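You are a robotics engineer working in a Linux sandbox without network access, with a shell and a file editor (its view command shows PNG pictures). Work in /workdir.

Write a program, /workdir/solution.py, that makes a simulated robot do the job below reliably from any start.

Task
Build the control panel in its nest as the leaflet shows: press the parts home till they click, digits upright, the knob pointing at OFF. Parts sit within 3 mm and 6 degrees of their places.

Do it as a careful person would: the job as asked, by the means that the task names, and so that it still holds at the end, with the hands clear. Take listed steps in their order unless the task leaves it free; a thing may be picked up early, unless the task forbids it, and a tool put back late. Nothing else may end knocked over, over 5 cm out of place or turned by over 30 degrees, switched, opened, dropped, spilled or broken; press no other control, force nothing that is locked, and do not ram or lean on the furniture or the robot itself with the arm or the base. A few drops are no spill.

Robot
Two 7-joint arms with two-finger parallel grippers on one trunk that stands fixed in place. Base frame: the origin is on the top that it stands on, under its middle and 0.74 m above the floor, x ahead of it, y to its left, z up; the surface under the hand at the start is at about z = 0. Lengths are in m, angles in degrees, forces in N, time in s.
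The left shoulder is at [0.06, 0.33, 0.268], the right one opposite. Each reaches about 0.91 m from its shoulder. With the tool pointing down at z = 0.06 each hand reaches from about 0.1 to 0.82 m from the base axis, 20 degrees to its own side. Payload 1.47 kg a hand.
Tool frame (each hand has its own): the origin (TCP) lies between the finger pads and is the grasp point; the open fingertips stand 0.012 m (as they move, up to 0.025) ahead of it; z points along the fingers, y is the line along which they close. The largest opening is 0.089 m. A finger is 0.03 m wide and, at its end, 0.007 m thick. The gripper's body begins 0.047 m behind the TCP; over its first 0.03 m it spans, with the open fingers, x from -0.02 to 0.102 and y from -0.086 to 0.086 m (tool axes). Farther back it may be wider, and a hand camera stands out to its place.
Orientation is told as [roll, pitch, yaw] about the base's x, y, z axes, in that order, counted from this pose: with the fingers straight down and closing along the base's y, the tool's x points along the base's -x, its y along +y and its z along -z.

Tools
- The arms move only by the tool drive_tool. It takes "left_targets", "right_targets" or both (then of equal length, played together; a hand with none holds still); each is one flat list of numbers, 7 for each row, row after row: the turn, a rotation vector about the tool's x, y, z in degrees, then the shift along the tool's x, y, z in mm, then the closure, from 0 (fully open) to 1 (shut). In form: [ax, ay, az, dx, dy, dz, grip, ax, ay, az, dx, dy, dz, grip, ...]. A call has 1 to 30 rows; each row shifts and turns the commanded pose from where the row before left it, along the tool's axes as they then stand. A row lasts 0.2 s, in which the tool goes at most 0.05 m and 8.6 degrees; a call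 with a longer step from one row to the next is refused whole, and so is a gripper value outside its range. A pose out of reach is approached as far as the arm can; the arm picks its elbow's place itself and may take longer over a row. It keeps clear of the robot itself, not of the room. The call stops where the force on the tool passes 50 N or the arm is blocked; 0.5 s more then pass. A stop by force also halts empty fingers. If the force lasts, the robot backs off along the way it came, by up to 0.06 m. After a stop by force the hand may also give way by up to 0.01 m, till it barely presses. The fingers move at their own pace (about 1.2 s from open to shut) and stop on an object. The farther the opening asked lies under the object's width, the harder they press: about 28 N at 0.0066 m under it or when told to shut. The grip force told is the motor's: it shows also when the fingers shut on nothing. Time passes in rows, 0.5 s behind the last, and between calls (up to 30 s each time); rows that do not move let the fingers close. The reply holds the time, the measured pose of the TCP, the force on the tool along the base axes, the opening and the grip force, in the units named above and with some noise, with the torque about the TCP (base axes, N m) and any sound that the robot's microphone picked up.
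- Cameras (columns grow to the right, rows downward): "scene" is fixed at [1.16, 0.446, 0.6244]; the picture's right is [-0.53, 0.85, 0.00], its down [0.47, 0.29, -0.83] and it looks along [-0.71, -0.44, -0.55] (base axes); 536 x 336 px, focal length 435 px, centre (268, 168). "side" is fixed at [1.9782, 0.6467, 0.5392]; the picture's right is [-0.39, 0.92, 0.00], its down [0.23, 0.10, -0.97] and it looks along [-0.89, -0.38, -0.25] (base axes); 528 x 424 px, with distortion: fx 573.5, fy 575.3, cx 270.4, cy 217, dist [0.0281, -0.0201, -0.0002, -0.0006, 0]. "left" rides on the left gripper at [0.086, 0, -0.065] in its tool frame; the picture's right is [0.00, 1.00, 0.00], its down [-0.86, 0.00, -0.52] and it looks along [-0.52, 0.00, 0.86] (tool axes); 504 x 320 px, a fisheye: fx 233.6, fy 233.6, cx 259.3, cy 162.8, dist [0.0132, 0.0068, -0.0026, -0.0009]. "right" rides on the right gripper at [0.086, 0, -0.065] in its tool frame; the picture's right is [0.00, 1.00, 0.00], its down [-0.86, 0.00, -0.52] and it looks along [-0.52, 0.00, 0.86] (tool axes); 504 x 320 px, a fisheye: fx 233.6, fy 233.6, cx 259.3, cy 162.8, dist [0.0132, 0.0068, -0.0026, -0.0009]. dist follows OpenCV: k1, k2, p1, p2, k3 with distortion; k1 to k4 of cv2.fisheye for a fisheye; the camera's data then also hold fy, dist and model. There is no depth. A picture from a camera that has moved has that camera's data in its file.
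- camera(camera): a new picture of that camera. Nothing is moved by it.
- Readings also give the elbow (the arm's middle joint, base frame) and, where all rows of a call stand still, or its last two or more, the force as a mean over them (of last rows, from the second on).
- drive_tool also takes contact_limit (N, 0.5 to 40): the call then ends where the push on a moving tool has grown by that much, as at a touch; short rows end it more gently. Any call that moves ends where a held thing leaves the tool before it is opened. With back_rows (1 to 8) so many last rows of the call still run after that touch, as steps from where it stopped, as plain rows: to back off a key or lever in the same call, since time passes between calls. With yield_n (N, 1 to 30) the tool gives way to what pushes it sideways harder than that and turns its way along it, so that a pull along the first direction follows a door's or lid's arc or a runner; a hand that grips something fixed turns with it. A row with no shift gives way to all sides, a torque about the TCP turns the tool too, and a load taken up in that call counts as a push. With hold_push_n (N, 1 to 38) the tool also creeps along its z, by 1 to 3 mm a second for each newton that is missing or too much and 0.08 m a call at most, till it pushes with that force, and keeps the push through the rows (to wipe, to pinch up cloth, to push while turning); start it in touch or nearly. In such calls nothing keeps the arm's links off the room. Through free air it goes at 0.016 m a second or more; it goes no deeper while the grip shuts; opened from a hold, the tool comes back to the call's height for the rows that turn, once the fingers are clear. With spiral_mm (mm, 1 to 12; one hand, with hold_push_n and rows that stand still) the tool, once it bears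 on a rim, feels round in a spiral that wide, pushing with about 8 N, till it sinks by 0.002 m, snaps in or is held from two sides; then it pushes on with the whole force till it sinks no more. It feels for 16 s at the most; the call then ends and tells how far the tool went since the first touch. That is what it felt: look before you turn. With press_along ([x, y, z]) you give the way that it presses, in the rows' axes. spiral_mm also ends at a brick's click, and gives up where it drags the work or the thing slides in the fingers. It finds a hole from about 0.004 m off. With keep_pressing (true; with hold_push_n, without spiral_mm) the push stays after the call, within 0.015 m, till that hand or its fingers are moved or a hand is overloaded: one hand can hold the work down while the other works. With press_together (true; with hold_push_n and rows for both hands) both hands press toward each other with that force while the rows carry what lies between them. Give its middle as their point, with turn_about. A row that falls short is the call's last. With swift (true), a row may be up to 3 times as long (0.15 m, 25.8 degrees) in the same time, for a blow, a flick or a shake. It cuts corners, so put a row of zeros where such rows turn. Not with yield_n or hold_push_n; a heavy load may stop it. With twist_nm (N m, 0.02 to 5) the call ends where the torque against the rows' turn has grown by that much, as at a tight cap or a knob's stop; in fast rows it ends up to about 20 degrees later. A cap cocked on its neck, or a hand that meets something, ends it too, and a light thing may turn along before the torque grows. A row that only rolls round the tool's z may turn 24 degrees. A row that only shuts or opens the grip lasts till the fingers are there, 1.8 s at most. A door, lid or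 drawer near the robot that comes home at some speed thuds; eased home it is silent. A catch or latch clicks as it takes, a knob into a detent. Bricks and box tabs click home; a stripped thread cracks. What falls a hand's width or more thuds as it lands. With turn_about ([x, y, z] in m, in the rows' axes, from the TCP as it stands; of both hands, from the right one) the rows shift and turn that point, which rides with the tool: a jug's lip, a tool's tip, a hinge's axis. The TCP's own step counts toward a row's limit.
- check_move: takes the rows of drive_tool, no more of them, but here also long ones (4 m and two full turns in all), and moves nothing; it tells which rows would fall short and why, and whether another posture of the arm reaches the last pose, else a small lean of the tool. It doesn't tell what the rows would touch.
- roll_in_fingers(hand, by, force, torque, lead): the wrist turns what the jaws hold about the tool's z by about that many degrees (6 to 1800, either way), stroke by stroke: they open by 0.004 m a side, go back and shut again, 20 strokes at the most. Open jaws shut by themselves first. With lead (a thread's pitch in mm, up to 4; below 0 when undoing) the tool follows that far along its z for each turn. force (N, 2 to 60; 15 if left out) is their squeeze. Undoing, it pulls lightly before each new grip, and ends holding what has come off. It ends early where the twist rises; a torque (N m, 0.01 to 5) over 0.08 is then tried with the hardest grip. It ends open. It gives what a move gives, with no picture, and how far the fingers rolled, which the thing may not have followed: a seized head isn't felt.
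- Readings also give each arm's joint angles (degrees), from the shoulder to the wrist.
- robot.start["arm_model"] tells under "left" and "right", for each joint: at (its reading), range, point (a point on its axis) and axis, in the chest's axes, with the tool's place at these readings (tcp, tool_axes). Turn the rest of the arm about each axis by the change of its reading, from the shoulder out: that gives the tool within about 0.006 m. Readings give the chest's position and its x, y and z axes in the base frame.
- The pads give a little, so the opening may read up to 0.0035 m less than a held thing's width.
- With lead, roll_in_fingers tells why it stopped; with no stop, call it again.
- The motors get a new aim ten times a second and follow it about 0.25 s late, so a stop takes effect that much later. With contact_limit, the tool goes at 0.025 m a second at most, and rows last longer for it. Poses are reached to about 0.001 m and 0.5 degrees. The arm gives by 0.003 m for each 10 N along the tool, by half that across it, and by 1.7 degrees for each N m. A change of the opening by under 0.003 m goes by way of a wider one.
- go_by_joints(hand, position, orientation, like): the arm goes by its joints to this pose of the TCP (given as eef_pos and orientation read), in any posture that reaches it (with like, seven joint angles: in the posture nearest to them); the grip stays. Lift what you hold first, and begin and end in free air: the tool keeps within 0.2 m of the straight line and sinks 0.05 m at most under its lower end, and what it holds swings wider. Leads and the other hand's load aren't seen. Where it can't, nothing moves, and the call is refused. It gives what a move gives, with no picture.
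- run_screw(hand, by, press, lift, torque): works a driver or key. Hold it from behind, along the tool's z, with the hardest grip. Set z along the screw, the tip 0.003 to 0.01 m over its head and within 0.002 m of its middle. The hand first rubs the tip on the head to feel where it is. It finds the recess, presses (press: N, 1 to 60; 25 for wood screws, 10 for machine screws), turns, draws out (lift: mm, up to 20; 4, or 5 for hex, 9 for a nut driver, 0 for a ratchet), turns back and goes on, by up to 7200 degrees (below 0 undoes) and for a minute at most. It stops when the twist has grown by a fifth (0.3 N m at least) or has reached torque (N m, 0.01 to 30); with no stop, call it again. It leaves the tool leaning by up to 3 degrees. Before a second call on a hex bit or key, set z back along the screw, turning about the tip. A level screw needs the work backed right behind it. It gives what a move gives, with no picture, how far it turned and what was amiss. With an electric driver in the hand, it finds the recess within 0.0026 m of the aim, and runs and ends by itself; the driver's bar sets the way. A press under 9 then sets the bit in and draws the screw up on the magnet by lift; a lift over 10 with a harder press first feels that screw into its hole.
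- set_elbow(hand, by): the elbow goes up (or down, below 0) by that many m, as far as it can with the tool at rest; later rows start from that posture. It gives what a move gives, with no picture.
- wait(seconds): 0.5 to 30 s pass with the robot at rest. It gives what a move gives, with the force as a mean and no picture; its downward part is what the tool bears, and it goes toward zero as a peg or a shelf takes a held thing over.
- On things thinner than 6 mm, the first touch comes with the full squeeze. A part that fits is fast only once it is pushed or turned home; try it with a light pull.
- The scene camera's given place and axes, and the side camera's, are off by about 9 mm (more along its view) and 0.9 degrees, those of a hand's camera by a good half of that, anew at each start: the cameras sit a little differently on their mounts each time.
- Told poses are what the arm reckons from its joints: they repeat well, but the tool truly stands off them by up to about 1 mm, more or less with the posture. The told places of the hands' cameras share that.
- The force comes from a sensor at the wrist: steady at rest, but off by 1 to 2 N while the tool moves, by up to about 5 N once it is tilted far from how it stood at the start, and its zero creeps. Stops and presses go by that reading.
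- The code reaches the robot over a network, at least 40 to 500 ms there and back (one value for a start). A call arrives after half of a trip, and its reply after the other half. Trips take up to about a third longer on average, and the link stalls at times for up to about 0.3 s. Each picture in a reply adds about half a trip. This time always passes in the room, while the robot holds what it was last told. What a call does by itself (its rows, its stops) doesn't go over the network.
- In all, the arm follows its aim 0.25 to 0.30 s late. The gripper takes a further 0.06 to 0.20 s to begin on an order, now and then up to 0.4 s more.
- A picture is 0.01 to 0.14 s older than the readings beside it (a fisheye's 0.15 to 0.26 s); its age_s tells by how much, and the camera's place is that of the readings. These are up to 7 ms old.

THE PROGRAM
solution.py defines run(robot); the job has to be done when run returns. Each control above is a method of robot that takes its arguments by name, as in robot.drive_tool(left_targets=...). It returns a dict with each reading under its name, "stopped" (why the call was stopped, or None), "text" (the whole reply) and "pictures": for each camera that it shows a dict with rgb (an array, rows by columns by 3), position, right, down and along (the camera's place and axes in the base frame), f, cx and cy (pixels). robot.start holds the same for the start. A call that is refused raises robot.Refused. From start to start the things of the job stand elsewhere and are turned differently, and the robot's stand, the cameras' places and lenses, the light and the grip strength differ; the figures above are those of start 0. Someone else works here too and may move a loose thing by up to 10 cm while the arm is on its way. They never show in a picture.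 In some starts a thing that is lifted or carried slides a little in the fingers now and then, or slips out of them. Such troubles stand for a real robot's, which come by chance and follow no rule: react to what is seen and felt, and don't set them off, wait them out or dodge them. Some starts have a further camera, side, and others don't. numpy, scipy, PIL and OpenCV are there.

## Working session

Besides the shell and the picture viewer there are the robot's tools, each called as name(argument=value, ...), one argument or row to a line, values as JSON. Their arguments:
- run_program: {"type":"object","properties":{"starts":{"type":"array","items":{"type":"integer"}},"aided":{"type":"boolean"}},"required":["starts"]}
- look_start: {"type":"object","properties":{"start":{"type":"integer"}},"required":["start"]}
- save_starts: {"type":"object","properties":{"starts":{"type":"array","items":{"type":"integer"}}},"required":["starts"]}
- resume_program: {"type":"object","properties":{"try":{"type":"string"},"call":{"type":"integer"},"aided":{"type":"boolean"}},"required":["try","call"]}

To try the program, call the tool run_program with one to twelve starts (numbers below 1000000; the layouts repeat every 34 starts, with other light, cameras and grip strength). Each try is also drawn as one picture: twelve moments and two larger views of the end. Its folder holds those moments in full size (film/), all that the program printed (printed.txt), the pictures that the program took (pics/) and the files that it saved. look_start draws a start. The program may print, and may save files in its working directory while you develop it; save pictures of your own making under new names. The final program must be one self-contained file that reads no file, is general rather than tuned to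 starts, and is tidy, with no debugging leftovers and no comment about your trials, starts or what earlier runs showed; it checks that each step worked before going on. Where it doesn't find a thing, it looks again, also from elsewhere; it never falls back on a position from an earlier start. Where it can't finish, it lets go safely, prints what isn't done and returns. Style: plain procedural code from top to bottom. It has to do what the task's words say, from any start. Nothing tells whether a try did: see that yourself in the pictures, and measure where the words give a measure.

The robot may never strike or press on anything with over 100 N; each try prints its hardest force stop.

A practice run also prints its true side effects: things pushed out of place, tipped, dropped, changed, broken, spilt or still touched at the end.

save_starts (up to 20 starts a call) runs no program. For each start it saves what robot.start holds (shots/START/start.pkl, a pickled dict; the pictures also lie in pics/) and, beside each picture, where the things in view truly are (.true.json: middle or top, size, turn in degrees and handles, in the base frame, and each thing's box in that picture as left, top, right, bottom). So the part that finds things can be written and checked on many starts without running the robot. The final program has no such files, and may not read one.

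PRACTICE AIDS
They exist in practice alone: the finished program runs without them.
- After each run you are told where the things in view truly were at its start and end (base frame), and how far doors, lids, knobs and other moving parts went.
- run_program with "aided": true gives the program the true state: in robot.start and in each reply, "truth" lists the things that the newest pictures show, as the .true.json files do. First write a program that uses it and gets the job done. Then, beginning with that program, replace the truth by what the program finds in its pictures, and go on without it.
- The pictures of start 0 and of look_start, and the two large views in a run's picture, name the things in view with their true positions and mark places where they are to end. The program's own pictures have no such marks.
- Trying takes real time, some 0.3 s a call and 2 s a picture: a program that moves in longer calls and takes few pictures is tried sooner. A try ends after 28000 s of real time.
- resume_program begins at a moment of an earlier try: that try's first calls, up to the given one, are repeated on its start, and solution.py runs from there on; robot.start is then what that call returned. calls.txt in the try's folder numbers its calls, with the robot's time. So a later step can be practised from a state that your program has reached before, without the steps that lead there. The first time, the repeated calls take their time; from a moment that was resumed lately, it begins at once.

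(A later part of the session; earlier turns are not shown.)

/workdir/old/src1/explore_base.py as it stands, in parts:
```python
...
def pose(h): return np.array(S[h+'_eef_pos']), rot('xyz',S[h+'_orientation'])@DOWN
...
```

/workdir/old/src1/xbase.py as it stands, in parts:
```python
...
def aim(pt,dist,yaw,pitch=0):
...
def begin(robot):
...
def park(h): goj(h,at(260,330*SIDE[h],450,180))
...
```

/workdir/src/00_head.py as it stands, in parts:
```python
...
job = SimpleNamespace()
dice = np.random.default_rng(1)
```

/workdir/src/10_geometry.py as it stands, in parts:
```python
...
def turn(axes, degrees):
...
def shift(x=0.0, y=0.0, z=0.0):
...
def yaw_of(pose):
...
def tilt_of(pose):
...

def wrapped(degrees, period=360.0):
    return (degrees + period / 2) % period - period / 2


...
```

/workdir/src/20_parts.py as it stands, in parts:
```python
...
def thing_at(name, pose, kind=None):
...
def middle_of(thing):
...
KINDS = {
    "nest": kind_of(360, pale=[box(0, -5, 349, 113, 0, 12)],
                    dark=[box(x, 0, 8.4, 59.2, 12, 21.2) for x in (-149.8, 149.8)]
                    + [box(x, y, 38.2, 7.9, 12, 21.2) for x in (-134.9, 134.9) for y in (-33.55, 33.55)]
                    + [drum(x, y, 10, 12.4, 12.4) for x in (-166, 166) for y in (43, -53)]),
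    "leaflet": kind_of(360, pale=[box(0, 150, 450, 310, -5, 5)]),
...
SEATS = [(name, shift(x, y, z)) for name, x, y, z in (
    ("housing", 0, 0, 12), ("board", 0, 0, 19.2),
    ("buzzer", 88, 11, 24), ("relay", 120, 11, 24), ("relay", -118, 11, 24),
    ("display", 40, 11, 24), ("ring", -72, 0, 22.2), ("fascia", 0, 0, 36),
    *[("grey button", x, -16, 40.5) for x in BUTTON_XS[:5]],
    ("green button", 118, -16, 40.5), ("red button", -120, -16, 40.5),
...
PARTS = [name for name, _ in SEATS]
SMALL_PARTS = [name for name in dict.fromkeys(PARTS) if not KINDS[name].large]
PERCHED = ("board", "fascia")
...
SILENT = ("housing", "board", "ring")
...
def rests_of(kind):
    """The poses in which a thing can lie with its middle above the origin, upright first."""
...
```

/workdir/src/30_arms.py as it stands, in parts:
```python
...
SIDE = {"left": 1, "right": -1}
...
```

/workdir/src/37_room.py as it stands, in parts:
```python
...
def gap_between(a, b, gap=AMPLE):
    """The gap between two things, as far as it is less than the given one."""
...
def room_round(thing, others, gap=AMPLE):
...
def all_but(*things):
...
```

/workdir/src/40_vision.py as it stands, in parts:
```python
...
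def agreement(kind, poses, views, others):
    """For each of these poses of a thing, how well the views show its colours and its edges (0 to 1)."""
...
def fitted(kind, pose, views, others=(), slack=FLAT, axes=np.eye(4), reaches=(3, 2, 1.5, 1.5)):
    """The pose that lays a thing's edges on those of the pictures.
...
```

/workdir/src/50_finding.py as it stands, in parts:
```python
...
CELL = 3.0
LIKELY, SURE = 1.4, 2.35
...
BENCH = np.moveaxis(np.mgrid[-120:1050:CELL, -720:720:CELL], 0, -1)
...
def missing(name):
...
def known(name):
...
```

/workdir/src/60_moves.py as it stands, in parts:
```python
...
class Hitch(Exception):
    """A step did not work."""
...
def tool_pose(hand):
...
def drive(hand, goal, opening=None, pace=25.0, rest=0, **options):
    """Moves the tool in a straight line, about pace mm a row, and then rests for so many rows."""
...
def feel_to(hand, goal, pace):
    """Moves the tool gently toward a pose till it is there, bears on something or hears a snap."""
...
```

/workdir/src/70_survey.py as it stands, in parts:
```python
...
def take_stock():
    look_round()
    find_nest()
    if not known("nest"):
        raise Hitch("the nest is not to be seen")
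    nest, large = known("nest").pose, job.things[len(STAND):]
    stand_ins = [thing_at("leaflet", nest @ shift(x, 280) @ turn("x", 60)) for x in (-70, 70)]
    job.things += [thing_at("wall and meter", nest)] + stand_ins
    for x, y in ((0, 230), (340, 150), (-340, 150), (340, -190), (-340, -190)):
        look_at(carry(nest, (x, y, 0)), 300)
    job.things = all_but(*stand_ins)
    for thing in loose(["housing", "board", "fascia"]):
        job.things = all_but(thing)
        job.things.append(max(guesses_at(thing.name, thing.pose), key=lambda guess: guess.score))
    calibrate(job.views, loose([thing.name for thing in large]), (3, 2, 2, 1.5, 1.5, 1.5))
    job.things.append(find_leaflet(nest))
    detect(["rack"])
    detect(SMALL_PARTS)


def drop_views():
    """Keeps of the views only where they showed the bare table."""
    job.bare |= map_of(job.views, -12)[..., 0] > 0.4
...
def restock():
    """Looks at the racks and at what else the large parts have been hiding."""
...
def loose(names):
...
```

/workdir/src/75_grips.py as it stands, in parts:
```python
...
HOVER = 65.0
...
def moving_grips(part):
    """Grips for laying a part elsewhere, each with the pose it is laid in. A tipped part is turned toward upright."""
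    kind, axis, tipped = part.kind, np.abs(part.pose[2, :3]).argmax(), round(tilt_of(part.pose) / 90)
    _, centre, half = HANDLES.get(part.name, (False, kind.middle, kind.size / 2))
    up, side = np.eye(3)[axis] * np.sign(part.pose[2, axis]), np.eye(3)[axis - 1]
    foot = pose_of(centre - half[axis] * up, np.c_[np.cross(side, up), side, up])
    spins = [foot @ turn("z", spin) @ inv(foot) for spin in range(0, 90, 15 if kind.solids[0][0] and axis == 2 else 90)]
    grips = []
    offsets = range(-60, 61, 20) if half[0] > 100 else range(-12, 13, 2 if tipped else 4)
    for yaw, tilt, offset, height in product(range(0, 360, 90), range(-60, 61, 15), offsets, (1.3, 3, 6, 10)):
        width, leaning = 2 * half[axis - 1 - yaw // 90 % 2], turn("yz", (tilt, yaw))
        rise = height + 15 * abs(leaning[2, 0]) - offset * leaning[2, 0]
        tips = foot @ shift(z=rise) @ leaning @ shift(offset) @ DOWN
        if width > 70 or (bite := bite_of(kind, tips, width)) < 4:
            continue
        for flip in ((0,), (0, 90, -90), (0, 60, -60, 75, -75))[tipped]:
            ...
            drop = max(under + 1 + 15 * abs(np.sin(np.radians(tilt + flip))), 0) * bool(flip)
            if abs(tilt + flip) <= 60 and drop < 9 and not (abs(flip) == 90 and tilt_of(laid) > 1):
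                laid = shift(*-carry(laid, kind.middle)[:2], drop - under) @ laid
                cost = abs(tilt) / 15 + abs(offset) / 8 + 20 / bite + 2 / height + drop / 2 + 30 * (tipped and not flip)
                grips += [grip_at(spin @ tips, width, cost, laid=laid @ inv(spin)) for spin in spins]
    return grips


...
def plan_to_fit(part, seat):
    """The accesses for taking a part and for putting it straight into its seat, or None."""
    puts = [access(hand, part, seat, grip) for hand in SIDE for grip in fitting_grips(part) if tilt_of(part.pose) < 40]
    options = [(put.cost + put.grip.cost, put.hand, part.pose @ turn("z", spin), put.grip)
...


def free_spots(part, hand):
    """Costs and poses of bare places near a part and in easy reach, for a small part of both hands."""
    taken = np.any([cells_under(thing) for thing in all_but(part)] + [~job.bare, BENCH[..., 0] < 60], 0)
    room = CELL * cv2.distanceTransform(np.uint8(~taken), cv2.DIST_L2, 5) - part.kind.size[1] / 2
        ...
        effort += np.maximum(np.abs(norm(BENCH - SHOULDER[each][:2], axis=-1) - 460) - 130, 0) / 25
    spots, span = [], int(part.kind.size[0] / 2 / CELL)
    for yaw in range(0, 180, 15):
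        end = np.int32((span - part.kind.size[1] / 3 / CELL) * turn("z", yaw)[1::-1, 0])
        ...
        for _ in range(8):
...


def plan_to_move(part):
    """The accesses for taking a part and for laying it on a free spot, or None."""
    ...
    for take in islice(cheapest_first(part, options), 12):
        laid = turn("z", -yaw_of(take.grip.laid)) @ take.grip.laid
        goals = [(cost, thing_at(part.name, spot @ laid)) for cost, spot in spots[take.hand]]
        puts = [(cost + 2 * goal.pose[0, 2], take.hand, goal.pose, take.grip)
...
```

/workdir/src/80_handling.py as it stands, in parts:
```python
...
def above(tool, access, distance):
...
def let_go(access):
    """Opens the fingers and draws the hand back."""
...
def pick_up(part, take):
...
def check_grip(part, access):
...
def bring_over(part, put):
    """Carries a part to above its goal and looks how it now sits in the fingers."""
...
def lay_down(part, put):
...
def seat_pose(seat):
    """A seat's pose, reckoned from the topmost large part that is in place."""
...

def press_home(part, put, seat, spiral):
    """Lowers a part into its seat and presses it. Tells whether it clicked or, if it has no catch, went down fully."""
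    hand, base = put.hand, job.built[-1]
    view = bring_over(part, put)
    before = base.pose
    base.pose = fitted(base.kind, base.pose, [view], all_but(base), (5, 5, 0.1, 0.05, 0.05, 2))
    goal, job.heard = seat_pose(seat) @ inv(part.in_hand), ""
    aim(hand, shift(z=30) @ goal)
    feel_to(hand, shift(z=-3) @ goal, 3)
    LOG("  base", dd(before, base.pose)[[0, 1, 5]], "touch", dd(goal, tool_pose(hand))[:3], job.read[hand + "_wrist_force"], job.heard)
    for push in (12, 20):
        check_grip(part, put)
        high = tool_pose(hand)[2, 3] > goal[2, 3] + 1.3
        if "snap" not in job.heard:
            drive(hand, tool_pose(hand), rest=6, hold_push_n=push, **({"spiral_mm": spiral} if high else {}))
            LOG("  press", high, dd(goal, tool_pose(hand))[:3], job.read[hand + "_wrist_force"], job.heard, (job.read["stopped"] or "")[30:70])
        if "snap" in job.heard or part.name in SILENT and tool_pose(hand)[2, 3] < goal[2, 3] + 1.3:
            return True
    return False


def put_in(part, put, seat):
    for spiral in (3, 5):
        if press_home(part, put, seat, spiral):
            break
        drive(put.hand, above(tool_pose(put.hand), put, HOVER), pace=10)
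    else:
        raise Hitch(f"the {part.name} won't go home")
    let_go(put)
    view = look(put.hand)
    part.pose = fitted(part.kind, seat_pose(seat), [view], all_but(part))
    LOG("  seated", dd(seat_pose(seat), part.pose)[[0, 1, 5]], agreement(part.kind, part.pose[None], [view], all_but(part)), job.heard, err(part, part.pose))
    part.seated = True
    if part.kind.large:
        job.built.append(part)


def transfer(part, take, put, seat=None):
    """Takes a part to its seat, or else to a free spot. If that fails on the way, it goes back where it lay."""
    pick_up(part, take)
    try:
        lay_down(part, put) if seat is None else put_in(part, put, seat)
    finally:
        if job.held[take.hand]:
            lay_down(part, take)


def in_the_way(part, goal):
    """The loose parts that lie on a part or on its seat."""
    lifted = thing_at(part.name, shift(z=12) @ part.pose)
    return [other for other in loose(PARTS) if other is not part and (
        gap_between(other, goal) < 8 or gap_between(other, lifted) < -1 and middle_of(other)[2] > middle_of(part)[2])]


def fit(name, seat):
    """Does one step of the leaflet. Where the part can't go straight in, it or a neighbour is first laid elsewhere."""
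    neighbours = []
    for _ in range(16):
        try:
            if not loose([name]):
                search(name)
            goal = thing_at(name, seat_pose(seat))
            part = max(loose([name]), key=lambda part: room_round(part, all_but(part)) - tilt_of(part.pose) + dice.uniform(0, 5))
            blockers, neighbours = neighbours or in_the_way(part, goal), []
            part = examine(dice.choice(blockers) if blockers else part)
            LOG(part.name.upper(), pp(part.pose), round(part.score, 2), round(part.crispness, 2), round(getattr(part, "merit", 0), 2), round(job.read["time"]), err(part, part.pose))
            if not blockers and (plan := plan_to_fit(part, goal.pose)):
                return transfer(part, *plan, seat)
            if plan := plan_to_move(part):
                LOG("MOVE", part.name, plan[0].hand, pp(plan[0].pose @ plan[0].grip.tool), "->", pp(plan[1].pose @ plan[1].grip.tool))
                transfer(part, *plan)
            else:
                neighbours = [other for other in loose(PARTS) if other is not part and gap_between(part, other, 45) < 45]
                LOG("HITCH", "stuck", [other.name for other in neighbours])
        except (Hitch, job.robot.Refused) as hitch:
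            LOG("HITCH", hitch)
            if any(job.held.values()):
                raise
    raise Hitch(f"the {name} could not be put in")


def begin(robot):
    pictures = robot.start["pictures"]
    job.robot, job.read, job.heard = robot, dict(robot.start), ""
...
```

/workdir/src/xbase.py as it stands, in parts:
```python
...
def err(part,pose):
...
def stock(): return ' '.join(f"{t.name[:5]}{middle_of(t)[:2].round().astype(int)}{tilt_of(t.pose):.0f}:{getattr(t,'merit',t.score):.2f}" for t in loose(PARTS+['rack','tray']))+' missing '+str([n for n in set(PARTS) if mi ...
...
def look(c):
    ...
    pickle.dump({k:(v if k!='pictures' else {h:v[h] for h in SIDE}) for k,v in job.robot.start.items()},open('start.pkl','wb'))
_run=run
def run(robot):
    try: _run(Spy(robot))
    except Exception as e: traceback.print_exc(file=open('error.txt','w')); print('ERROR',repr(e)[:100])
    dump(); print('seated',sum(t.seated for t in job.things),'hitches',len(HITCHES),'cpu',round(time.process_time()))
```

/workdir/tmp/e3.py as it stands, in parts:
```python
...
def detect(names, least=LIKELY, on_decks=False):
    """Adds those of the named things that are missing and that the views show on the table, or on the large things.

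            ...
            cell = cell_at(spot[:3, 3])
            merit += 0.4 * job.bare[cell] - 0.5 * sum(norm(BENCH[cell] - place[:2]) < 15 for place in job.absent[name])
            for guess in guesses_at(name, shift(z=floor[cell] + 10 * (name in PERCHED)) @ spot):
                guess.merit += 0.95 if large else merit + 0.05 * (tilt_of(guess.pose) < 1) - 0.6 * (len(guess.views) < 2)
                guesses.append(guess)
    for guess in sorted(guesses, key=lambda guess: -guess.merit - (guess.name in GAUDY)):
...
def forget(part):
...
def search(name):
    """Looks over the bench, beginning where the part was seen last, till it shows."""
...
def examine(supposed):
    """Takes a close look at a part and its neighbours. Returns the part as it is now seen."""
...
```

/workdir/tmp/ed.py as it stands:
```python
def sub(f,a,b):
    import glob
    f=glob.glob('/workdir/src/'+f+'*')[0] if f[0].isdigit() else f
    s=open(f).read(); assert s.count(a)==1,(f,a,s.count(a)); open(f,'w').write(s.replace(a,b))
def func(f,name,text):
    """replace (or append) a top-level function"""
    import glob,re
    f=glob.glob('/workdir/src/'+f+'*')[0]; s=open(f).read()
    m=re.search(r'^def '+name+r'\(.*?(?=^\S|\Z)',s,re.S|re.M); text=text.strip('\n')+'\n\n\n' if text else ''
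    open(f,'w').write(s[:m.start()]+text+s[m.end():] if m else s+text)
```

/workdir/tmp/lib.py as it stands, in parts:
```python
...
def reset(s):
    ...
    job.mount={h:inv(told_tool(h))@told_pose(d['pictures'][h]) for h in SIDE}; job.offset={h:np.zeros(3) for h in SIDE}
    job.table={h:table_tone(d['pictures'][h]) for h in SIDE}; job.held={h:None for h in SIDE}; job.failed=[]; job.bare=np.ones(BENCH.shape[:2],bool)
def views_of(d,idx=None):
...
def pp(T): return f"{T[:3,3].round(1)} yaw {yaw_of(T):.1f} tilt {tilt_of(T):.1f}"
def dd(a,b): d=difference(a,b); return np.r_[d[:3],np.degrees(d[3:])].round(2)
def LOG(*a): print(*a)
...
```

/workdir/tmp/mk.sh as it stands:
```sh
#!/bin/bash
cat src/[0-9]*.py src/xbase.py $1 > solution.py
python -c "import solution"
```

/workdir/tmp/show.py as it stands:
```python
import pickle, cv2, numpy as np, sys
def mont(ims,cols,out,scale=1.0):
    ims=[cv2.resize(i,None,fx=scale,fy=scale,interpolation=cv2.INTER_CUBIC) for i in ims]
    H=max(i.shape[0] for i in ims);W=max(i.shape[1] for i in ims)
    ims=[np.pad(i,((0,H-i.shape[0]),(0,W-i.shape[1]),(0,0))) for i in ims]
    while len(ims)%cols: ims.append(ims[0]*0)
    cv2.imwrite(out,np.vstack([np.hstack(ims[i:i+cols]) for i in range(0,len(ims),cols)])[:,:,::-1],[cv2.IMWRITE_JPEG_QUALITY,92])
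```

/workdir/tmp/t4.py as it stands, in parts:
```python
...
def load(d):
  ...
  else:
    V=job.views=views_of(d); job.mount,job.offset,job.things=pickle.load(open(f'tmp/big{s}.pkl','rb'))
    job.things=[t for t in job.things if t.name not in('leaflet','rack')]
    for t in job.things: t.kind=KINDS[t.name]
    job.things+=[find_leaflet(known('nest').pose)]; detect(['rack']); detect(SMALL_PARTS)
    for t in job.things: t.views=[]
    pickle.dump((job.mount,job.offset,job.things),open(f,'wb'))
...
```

```bash
cd /workdir; cat > tmp/e4.py <<'E'
from ed import *
sub('50','''            merit += 0.4 * job.bare[cell] - 0.5 * sum(norm(BENCH[cell] - place[:2]) < 15 for place in job.absent[name])
''','')
sub('50','''                guess.merit += 0.95 if large else merit + 0.05 * (tilt_of(guess.pose) < 1) - 0.6 * (len(guess.views) < 2)
''','''                doubts = (len(guess.views) < 2) + sum(norm(middle_of(guess) - place) < 15 for place in job.absent[name])
                guess.merit += 0.95 if large else merit + 0.05 * (tilt_of(guess.pose) < 1) + 0.4 * job.bare[cell] - 0.5 * doubts
''')
sub('75','laid=laid @ inv(spin))','laid=laid @ inv(spin), info=(tilt, flip, offset, height, bite, drop))')
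E
PYTHONPATH=tmp python tmp/e4.py; cat > tmp/t12.py <<'E'
exec(open('tmp/lib.py').read())
for n in sys.argv[1:]:
  for r in rests_of(KINDS[n])[1:]:
    G=moving_grips(thing_at(n,r)); S={}
    for g in sorted(G,key=lambda g:g.cost): S.setdefault((abs(g.info[0]),abs(g.info[1]),round(g.info[5])),f"{g.info[0]}>{g.info[0]+g.info[1]} o{g.info[2]} h{g.info[3]} b{g.info[4]} d{g.info[5]:.1f} c{g.cost:.0f}")
    print(n,round(tilt_of(r)),len(G),list(S.values())[:8])
E
python tmp/t12.py "grey button" buzzer relay display ring window knob; grep -A22 "MOVE grey" runs/024_start0/log.txt | grep -v "hover\|HITCH" | head -40 | cut -c1-160
```

```text
grey button 90 378 ['60>-30 o0 h1.3 b4 d0.0 c11', '60>-30 o-4 h1.3 b4 d1.5 c12', '45>-45 o-2 h1.3 b4 d4.0 c12', '-30>60 o2 h1.3 b4 d6.7 c12', '60>-30 o-6 h1.3 b4 d2.5 c13', '45>-45 o-4 h1.3 b4 d5.4 c13', '30>-60 o-4 h1.3 b4 d8.5 c13', '-60>30 o8 h1.3 b4 d3.5 c13']
grey button 180 4776 ['0>60 o-8 h3 b7 d0.0 c5', '0>-60 o6 h3 b8 d1.2 c5', '0>-60 o4 h3 b8 d3.0 c5', '0>-60 o6 h1.3 b9 d2.1 c6', '0>-60 o2 h3 b8 d4.7 c6', '0>-60 o4 h1.3 b9 d3.8 c6', '0>-60 o0 h3 b8 d6.4 c6', '0>-60 o0 h1.3 b9 d7.3 c7']
buzzer 90 606 ['60>-30 o0 h1.3 b4 d0.0 c11', '60>-30 o-2 h1.3 b4 d1.0 c11', '60>-30 o-4 h1.3 b4 d2.0 c12', '45>-45 o-2 h1.3 b4 d4.5 c12', '30>-60 o-2 h1.3 b4 d7.2 c12', '-60>30 o6 h1.3 b4 d3.0 c13', '45>-45 o-4 h1.3 b4 d5.9 c13', '30>-60 o-4 h1.3 b4 d9.0 c14']
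buzzer 180 14052 ['0>60 o-6 h6 b9 d0.0 c3', '0>-60 o4 h6 b11 d1.5 c3', '0>-60 o2 h6 b11 d3.2 c4', '-15>45 o-2 h3 b9 d0.4 c4', '0>-60 o0 h6 b11 d4.9 c5', '-15>45 o0 h3 b9 d2.1 c5', '-15>45 o0 h6 b6 d0.6 c5', '-15>60 o-6 h3 b7 d0.0 c5']
relay 90 1812 ['30>-60 o6 h3 b8 d0.3 c6', '30>-60 o4 h3 b8 d2.0 c7', '-30>60 o-2 h3 b9 d3.8 c7', '45>-45 o4 h3 b7 d0.3 c7', '60>-30 o0 h3 b8 d0.0 c7', '-45>45 o-2 h3 b8 d1.7 c7', '-30>60 o0 h3 b10 d5.5 c7', '-45>45 o0 h3 b9 d3.1 c7']
relay 180 4288 ['0>60 o-4 h6 b11 d0.0 c3', '0>60 o-4 h6 b11 d0.6 c3', '-15>45 o0 h6 b9 d0.0 c4', '0>60 o-2 h6 b11 d2.3 c4', '0>60 o0 h6 b11 d3.2 c4', '-15>60 o-4 h3 b11 d0.0 c4', '-15>45 o2 h6 b9 d0.5 c4', '0>60 o0 h6 b11 d4.1 c4']
relay 90 1642 ['30>-60 o6 h3 b6 d0.3 c7', '30>-60 o2 h3 b8 d3.8 c7', '30>-60 o4 h3 b6 d2.0 c8', '60>-30 o0 h3 b7 d0.0 c8', '30>-60 o0 h3 b8 d5.5 c8', '60>-30 o-2 h3 b8 d1.0 c8', '45>-45 o0 h3 b7 d3.1 c8', '45>-45 o2 h3 b6 d1.7 c8']
display 90 2072 ['-30>60 o-4 h3 b11 d0.5 c5', '30>-60 o6 h3 b10 d0.0 c5', '-30>60 o-2 h3 b12 d2.3 c6', '-45>45 o-2 h3 b10 d0.2 c6', '-45>45 o0 h3 b11 d1.6 c6', '-30>60 o0 h6 b10 d4.0 c6', '60>-30 o0 h6 b9 d0.0 c7', '-45>45 o2 h3 b12 d3.0 c7']
display 180 5364 ['0>60 o0 h6 b14 d0.0 c2', '0>60 o-2 h6 b14 d0.6 c2', '0>60 o0 h6 b14 d2.3 c3', '-15>45 o0 h6 b11 d0.0 c3', '-15>60 o0 h6 b11 d0.0 c3', '-15>60 o-2 h3 b13 d0.7 c4', '0>60 o0 h3 b15 d3.8 c4', '-15>60 o0 h6 b11 d1.8 c4']
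display 90 2144 ['30>-60 o4 h10 b14 d0.5 c4', '30>-60 o6 h10 b13 d0.0 c4', '30>-60 o2 h10 b15 d2.3 c5', '-45>45 o-2 h10 b13 d0.2 c5', '-45>45 o0 h10 b14 d1.6 c5', '30>-60 o0 h10 b15 d4.0 c6', '60>-30 o0 h10 b12 d0.0 c6', '-45>45 o2 h10 b15 d3.0 c6']
ring 90 2116 ['30>-60 o2 h6 b12 d0.0 c4', '-30>60 o0 h6 b12 d1.0 c4', '45>-45 o0 h6 b11 d0.0 c5', '-30>60 o2 h6 b12 d2.7 c6', '60>-30 o0 h6 b12 d0.0 c6', '-45>45 o4 h6 b11 d1.4 c6', '-30>60 o4 h6 b12 d4.5 c7', '45>-45 o-6 h6 b11 d2.8 c7']
ring 180 27504 ['0>60 o0 h10 b15 d0.0 c2', '-15>45 o0 h10 b12 d0.0 c3', '-15>60 o0 h10 b12 d0.0 c3', '-30>30 o0 h6 b10 d0.0 c4', '-30>45 o0 h6 b10 d0.0 c4', '0>-60 o-8 h3 b8 d1.2 c5', '15>-60 o-10 h3 b10 d1.3 c6', '-45>15 o4 h6 b9 d0.0 c6']
window 90 1982 ['30>-60 o10 h6 b7 d0.0 c6', '-30>60 o-8 h6 b8 d1.6 c7', '-30>60 o-6 h6 b9 d3.3 c7', '-30>60 o-4 h6 b11 d5.0 c7', '-30>60 o-2 h6 b12 d6.8 c8', '-45>45 o-8 h3 b7 d0.4 c8', '-45>45 o-6 h3 b8 d1.9 c8', '-45>45 o-4 h6 b8 d3.3 c8']
window 180 1328 ['0>60 o0 h1.3 b5 d0.0 c6', '0>60 o0 h3 b4 d1.2 c6', '0>60 o0 h1.3 b5 d2.1 c7', '0>-60 o-2 h3 b4 d3.0 c7', '-15>45 o0 h1.3 b4 d0.0 c8', '-15>60 o0 h1.3 b4 d0.0 c8', '0>-60 o-2 h1.3 b5 d3.8 c8', '0>-60 o-4 h3 b4 d4.7 c9']
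window 90 2048 ['30>-60 o10 h10 b7 d0.0 c6', '30>-60 o8 h10 b8 d1.6 c6', '30>-60 o6 h10 b9 d3.3 c7', '30>-60 o4 h10 b11 d5.0 c7', '-45>45 o-8 h10 b7 d0.4 c7', '-45>45 o-6 h10 b8 d1.9 c7', '30>-60 o2 h10 b12 d6.8 c7', '-45>45 o-4 h10 b9 d3.3 c8']
knob 90 2048 ['-30>60 o-4 h3 b10 d0.5 c5', '30>-60 o6 h3 b9 d0.0 c6', '-30>60 o-2 h3 b11 d2.3 c6', '45>-45 o2 h3 b9 d0.2 c6', '45>-45 o0 h3 b10 d1.6 c6', '-30>60 o0 h3 b11 d4.0 c6', '60>-30 o-2 h6 b9 d0.0 c7', '45>-45 o-2 h3 b11 d3.0 c7']
knob 180 21744 ['0>60 o0 h6 b14 d0.0 c2', '0>60 o4 h3 b12 d0.8 c3', '-15>45 o0 h3 b12 d0.0 c3', '-15>60 o0 h3 b12 d0.0 c3', '15>-60 o-6 h3 b13 d0.9 c4', '0>-60 o-4 h1.3 b12 d1.6 c5', '0>-60 o-6 h3 b10 d2.5 c5', '-30>30 o2 h3 b9 d0.0 c5']
453/93 MOVE grey button right [271.2 -9.2 31. ] yaw 0.2 tilt 180.0 -> [367.8 165.3 30.2] yaw 169.1 tilt 120.0
465/94  grip [-0.4 0.4 -1. -0.1 0.1 -0.1] -0.4
469/95  in hand [0.2 0.3 0. -0. 0.1 0. ] [0.25] | true [-0.3 -0.3 -0. ] tilt 120/120
471/95  laid [-0.3 -0.5 -0.3 0.3 0.1 0.1] [-0.5, 0.1, -0.9]
480/97 GREY BUTTON [366. 164.8 7. ] yaw -102.6 tilt 90.0 0.45 0.39 1.49 854 | true [0.8 0.2 -0. ] tilt 90/90
480/97 MOVE grey button right [346.7 169.1 30.4] yaw 167.4 tilt 150.0 -> [386.3 153.3 26.5] yaw 150.0 tilt 120.0
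490/98  grip [-0. 0.2 0.5 -0. -0.1 -0. ] 0.0
495/99  in hand [-0.3 0.3 -0. 0. -1.1 0. ] [0.44] | true [0.5 -0.2 -0.9] tilt 3/1
497/99  laid [0.1 -0.4 -0.1 0.2 0. 0. ] [-0.1, -0.2, -0.9]
513/103 GREY BUTTON [382.4 155.2 -0. ] yaw 65.5 tilt 0.0 0.5 0.27 1.46 909 | true [-3.4 0.8 -2. ] tilt 90/0
524/104  grip [0.4 1.2 2. 0.1 -0.1 0. ] -8.0
534/106 GREY BUTTON [379.4 155.9 -0. ] yaw -160.8 tilt 0.0 0.51 0.22 1.42 944 | true [1.6 1.1 -2. ] tilt 90/0
545/107  grip [0.1 1.1 0.9 -0.3 -0.4 -0.3] -3.7
555/109 GREY BUTTON [386.8 156.7 0. ] yaw 86.0 tilt 0.0 0.5 0.24 1.42 979 | true [-2.8 0.3 -2. ] tilt 90/0
566/110  grip [-0.4 0.2 1.8 0.4 -0.2 -0.1] -7.6
576/112 GREY BUTTON [387.2 156.7 -0. ] yaw 51.9 tilt 0.0 0.48 0.24 1.34 1014 | true [-3.2 1.3 -2. ] tilt 90/0
585/113  grip [0.7 0.9 2.7 0.2 -0. 0.1] -8.0
595/115 GREY BUTTON [386.2 156.7 -0. ] yaw -124.9 tilt 0.0 0.53 0.26 1.57 1047 | true [-1.2 1.3 -2. ] tilt 90/0
```

```bash
cd /workdir; cat > tmp/e5.py <<'E'
from ed import *
sub('75',', info=(tilt, flip, offset, height, bite, drop))',')')
sub('75','drop < 9 and not (abs(flip) == 90 and tilt_of(laid) > 1):','drop < 9 and (abs(flip) < 90 or tilt_of(laid) < 1 and drop < 2):')
sub('75','''    spots, span = [], int(part.kind.size[0] / 2 / CELL)
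''','''    spots, span = [], int((130 if is_tipped(part.pose) else part.kind.size[0] / 2) / CELL)
''')
sub('75','''    """Costs and poses of bare places near a part and in easy reach, for a small part of both hands."""
''','''    """Costs and poses of bare places near a part and in easy reach, with room for a leaning hand if the part is tipped."""
''')
sub('75','''        laid = turn("z", -yaw_of(take.grip.laid)) @ take.grip.laid
''','''        laid = turn("z", -yaw_of(take.grip.laid @ turn("y", 90 * is_tipped(take.grip.laid)))) @ take.grip.laid
''')
sub('75','if tilt_of(part.pose) < 40]','if not is_tipped(part.pose)]')
sub('10','''def wrapped(''','''def is_tipped(pose):
    return tilt_of(pose) > 40


def wrapped(''')
func('80','press_home','''
def press_home(part, put, seat, spiral):
    """Lowers a part into its seat and presses it. Tells whether it clicked or, if it has no catch, went down fully."""
    hand, base = put.hand, job.built[-1]
    view = bring_over(part, put)
    before = base.pose
    base.pose = fitted(base.kind, base.pose, [view], all_but(base), (5, 5, 0.1, 0.05, 0.05, 2))
    goal, job.heard = seat_pose(seat) @ inv(part.in_hand), ""
    aim(hand, shift(z=30) @ goal)
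    feel_to(hand, shift(z=-3) @ goal, 3)
    LOG("  base", dd(before, base.pose)[[0, 1, 5]], "touch", dd(goal, tool_pose(hand))[:3], job.read[hand + "_wrist_force"], job.heard)
    for push in (12, 20):
        if "snap" in job.heard:
            break
        check_grip(part, put)
        high = tool_pose(hand)[2, 3] > goal[2, 3] + 1.3
        drive(hand, tool_pose(hand), rest=6, hold_push_n=push, **({"spiral_mm": spiral} if high else {}))
        LOG("  press", high, dd(goal, tool_pose(hand))[:3], job.read[hand + "_wrist_force"], job.heard, (job.read["stopped"] or "")[30:70])
        if part.name in SILENT and tool_pose(hand)[2, 3] < goal[2, 3] + 1.3:
            return True
    return "snap" in job.heard
''')
func('80','put_in','''
def put_in(part, put, seat):
    """Presses a part home, lets go of it and looks whether it sits in its place."""
    for spiral in (3, 5):
        if press_home(part, put, seat, spiral):
            break
        drive(put.hand, above(tool_pose(put.hand), put, HOVER), pace=10)
    else:
        raise Hitch(f"the {part.name} won't go home")
    let_go(put)
    view = look(put.hand)
    part.pose = fitted(part.kind, seat_pose(seat), [view], all_but(part))
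    LOG("  seated", dd(seat_pose(seat), part.pose)[[0, 1, 5]], agreement(part.kind, part.pose[None], [view], all_but(part)), job.heard, err(part, part.pose))
    if agreement(part.kind, part.pose[None], [view], all_but(part))[0] < 0.3:
        forget(part)
        raise Hitch(f"the {part.name} does not show in its place")
    part.seated = True
    if part.kind.large:
        job.built.append(part)
''')
func('80','transfer','''
def transfer(part, take, put, seat=None):
    """Takes a part to its seat, or else to a free spot. If that fails, it is laid back, or else set down right there."""
    try:
        pick_up(part, take)
        if seat is None:
            lay_down(part, put)
        else:
            put_in(part, put, seat)
    finally:
        if job.held[take.hand]:
            with suppress(Hitch, job.robot.Refused):
                lay_down(part, take)
        if job.held[take.hand]:
            job.heard = ""
            feel_to(take.hand, shift(z=20 - tool_pose(take.hand)[2, 3]) @ tool_pose(take.hand), 10)
            let_go(take)
''')
func('80','fit','''
def fit(name, seat):
    """Does one step of the leaflet. Where the part can't go straight in, it or a neighbour is first laid elsewhere."""
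    neighbours, vain_searches = [], 0
    for _ in range(24):
        try:
            if missing(name) and vain_searches < 3:
                search(name)
                vain_searches += missing(name) > 0
            if not loose([name]):
                raise Hitch(f"no {name} is to be seen")
            goal = thing_at(name, seat_pose(seat))
            part = max(loose([name]), key=lambda part: room_round(part, all_but(part)) - tilt_of(part.pose) + dice.uniform(0, 5))
            blockers, neighbours = neighbours or in_the_way(part, goal), []
            part = examine(dice.choice(blockers) if blockers else part)
            LOG(part.name.upper(), pp(part.pose), round(part.score, 2), round(part.merit, 2), round(job.read["time"]), err(part, part.pose))
            if not blockers and (plan := plan_to_fit(part, goal.pose)):
                transfer(part, *plan, seat)
                return
            if not (plan := plan_to_move(part)):
                neighbours = [other for other in loose(PARTS) if other is not part and gap_between(part, other, 45) < 45]
                raise Hitch(f"the hands can't get at the {part.name}")
            LOG("MOVE", part.name, plan[0].hand, pp(plan[0].pose @ plan[0].grip.tool), "->", pp(plan[1].pose @ plan[1].grip.tool))
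            transfer(part, *plan)
        except (Hitch, job.robot.Refused) as hitch:
            LOG("HITCH", hitch)
            print(f"Trying again: {hitch}.")
    raise Hitch(f"the {name} could not be put in")
''')
func('80','run','''
def run(robot):
    begin(robot)
    to_do = list(SEATS)
    try:
        take_stock()
        LOG("STOCK", stock())
        while to_do:
            fit(*to_do[0])
            if to_do.pop(0)[0] in PERCHED:
                with suppress(Hitch, robot.Refused):
                    restock()
        print("The panel is built.")
    except (Hitch, robot.Refused) as hitch:
        print(f"Stopped: {hitch}. Not put in: {', '.join(name for name, _ in to_do)}.")
    for hand in SIDE:
        with suppress(Hitch, robot.Refused):
            park(hand)
''')
sub('70','''    detect(["rack"])
    detect(SMALL_PARTS)


def drop''','''    detect(["rack"])
    detect(SMALL_PARTS)
    job.built = [known("nest")]


def drop''')
sub('70','''    detect(SMALL_PARTS)
    LOG("STOCK", stock())''','''    detect(SMALL_PARTS, (LIKELY + SURE) / 2)
    LOG("STOCK", stock())''')
sub('src/xbase.py','MAXH=6','MAXH=12')
sub('src/xbase.py','''_run=run
''','''_run=run
_print=print
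def print(*a,**k):
    if not str(a[0]).startswith('Trying'): _print(*a,**k)
''')
sub('tmp/lib.py','job.failed=[];','job.failed=[]; job.absent={n:[] for n in KINDS};')
sub('tmp/t2.py','V=job.views','job.bare[:]=0; V=job.views')
E
PYTHONPATH=tmp python tmp/e5.py; tmp/mk.sh; time python tmp/t2.py; time python tmp/t4.py
```

```text
8 2 24 rack 0.73 [168. 120.] 180 rack 0.62 [-176.  150.] -158 
    ['+knob 2.27 [ 128. -105.]']
22 3 27 rack 0.78 [162. 120.] 180 rack 0.47 [-170.  155.] -4 
    ['grey button 1.47 e5.2', '+knob 2.53 [269. -86.]']
9 1 27 rack 0.77 [162. 120.] 180 rack 0.73 [-163.  120.] 180 
    ['MISS housing [743. 180.]', '+housing 0.00 [753. 174.]', '+knob 2.26 [ 176. -150.]']
10 2 24 rack 0.69 [162. 119.] 180 rack 0.65 [-164.  120.] 180 
    ['+knob 2.37 [235. 166.]']
21 1 20 rack 0.81 [162. 120.] -180 rack 0.73 [-180.  129.] -173 
    ['+knob 2.05 [ 59. -86.]']
16 1 25 rack 0.69 [-184.  125.] -178 rack 0.50 [  35. -201.] -170 
    ['+knob 2.23 [ 553. -232.]']
24 1 25 rack 0.80 [-164.  120.] 180 rack 0.78 [121. 137.] -12 
    ['+knob 2.18 [170. -98.]']
26 1 36 rack 0.72 [168. 120.] 180 rack 0.70 [-192.   95.] -164 
    ['+knob 2.85 [418.  64.]']
28 3 31 rack 0.75 [162. 120.] -180 rack 0.70 [-165.  120.] -180 
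    ['+knob 2.39 [ 379. -230.]']
33 2 27 rack 0.79 [162. 120.] 180 
    ['+knob 2.28 [167. -27.]']
22 113 [rela 0>0 t15 0+0 1s] [rela 0>0 t45 0+0 1s] [disp 0>0 t15 0+0 1s] [ring 0>0 t45 0+0 3s] [grey 0>0 t15 1+0 8s] ?grey button
8 118 [rela 0>0 t45 0+0 1s] [disp 0>0 t15 0+0 1s] [grey 0>0 t15 1+0 21s] [grey 0>0 t30 1+0 12s]
9 115 [boar 0>0 t0 0+0 1s] [buzz 0>0 t30 0+0 2s] [rela 0>0 t15 0+0 1s] [ring 0>0 t15 0+0 1s]
10 130 [boar 0>0 t0 0+0 1s] [rela 0>0 t30 0+0 1s] [gree 90>90 t15 0+0 2s] [gree 90>0 t60 0+1 1s]
16 115 [hous 1>0 t15 2+1 1s] [rela 0>0 t15 2+0 2s] [rela 0>0 t30 0+0 2s]
21 145 [buzz 0>0 t15 0+0 1s] [grey 180>120 t0 0+0 1s] [grey 90>0 t60 1+1 1s] [gree 90>90 t0 2+0 2s] [gree 90>0 t60 1+1 1s] [wind 0>0 t30 1+0 2s]
24 138 [boar 13>0 t13 0+0 1s] [buzz 0>0 t15 0+0 1s] [rela 0>0 t15 0+0 1s] [ring 0>0 t15 0+0 1s] [grey 180>120 t0 0+0 1s] [grey 90>0 t60 1+0 1s] [gree 0>0 t15 1+0 6s]
28 126 [boar 0>0 t0 0+4 2s] [rela 0>0 t15 0+0 1s] [disp 0>0 t15 0+0 1s] [ring 0>0 t15 0+0 1s] [wind 0>0 t15 1+0 2s]
33 119 [ring 0>0 t30 0+0 2s] [grey 0>0 t15 1+0 17s] [gree 0>0 t15 1+0 7s]
real	3m4.103s
user	4m58.691s
sys	0m1.034s
multiprocessing.pool.RemoteTraceback: 
"""
Traceback (most recent call last):
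  File "/workdir/tmp/t4.py", line 41, in one
    o.append(f"[{p.name[:4]} {tilt_of(p.pose):.0f}>{tilt_of(pl[1].pose):.0f} t{180-tilt_of(pl[0].pose@pl[0].grip.tool):.0f} {pl[0].cost:.0f}+{pl[1].cost:.0f} {time.time()-t0:.0f}s]"); sim(p,*pl,o); p.pose=pl[1].pose
                                                                                                                                                                                        ~~~^^^^^^^^^
  File "/workdir/tmp/t4.py", line 25, in sim
    travel(h,put.joints)
    ~~~~~~^^^^^^^^^^^^^^
  File "/workdir/src/60_moves.py", line 129, in travel
    swing(hand, joints)
    ~~~~~^^^^^^^^^^^^^^
  File "/workdir/src/60_moves.py", line 76, in swing
    reply = drive(hand, goal)
  File "/workdir/src/60_moves.py", line 44, in drive
    rows += np.r_[np.degrees(step[3:]), step[:3], job.closure[hand]].round(4).tolist()
                                                  ^^^^^^^^^^^
AttributeError: 'types.SimpleNamespace' object has no attribute 'closure'
"""

The above exception was the direct cause of the following exception:

Traceback (most recent call last):
  File "/workdir/tmp/t4.py", line 46, in <module>
    R=Pool(2).map(one,sorted(glob.glob('runs/01[78]_*')),1)
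AttributeError: 'types.SimpleNamespace' object has no attribute 'closure'

real	3m11.088s
user	5m43.752s
sys	0m0.376s
```

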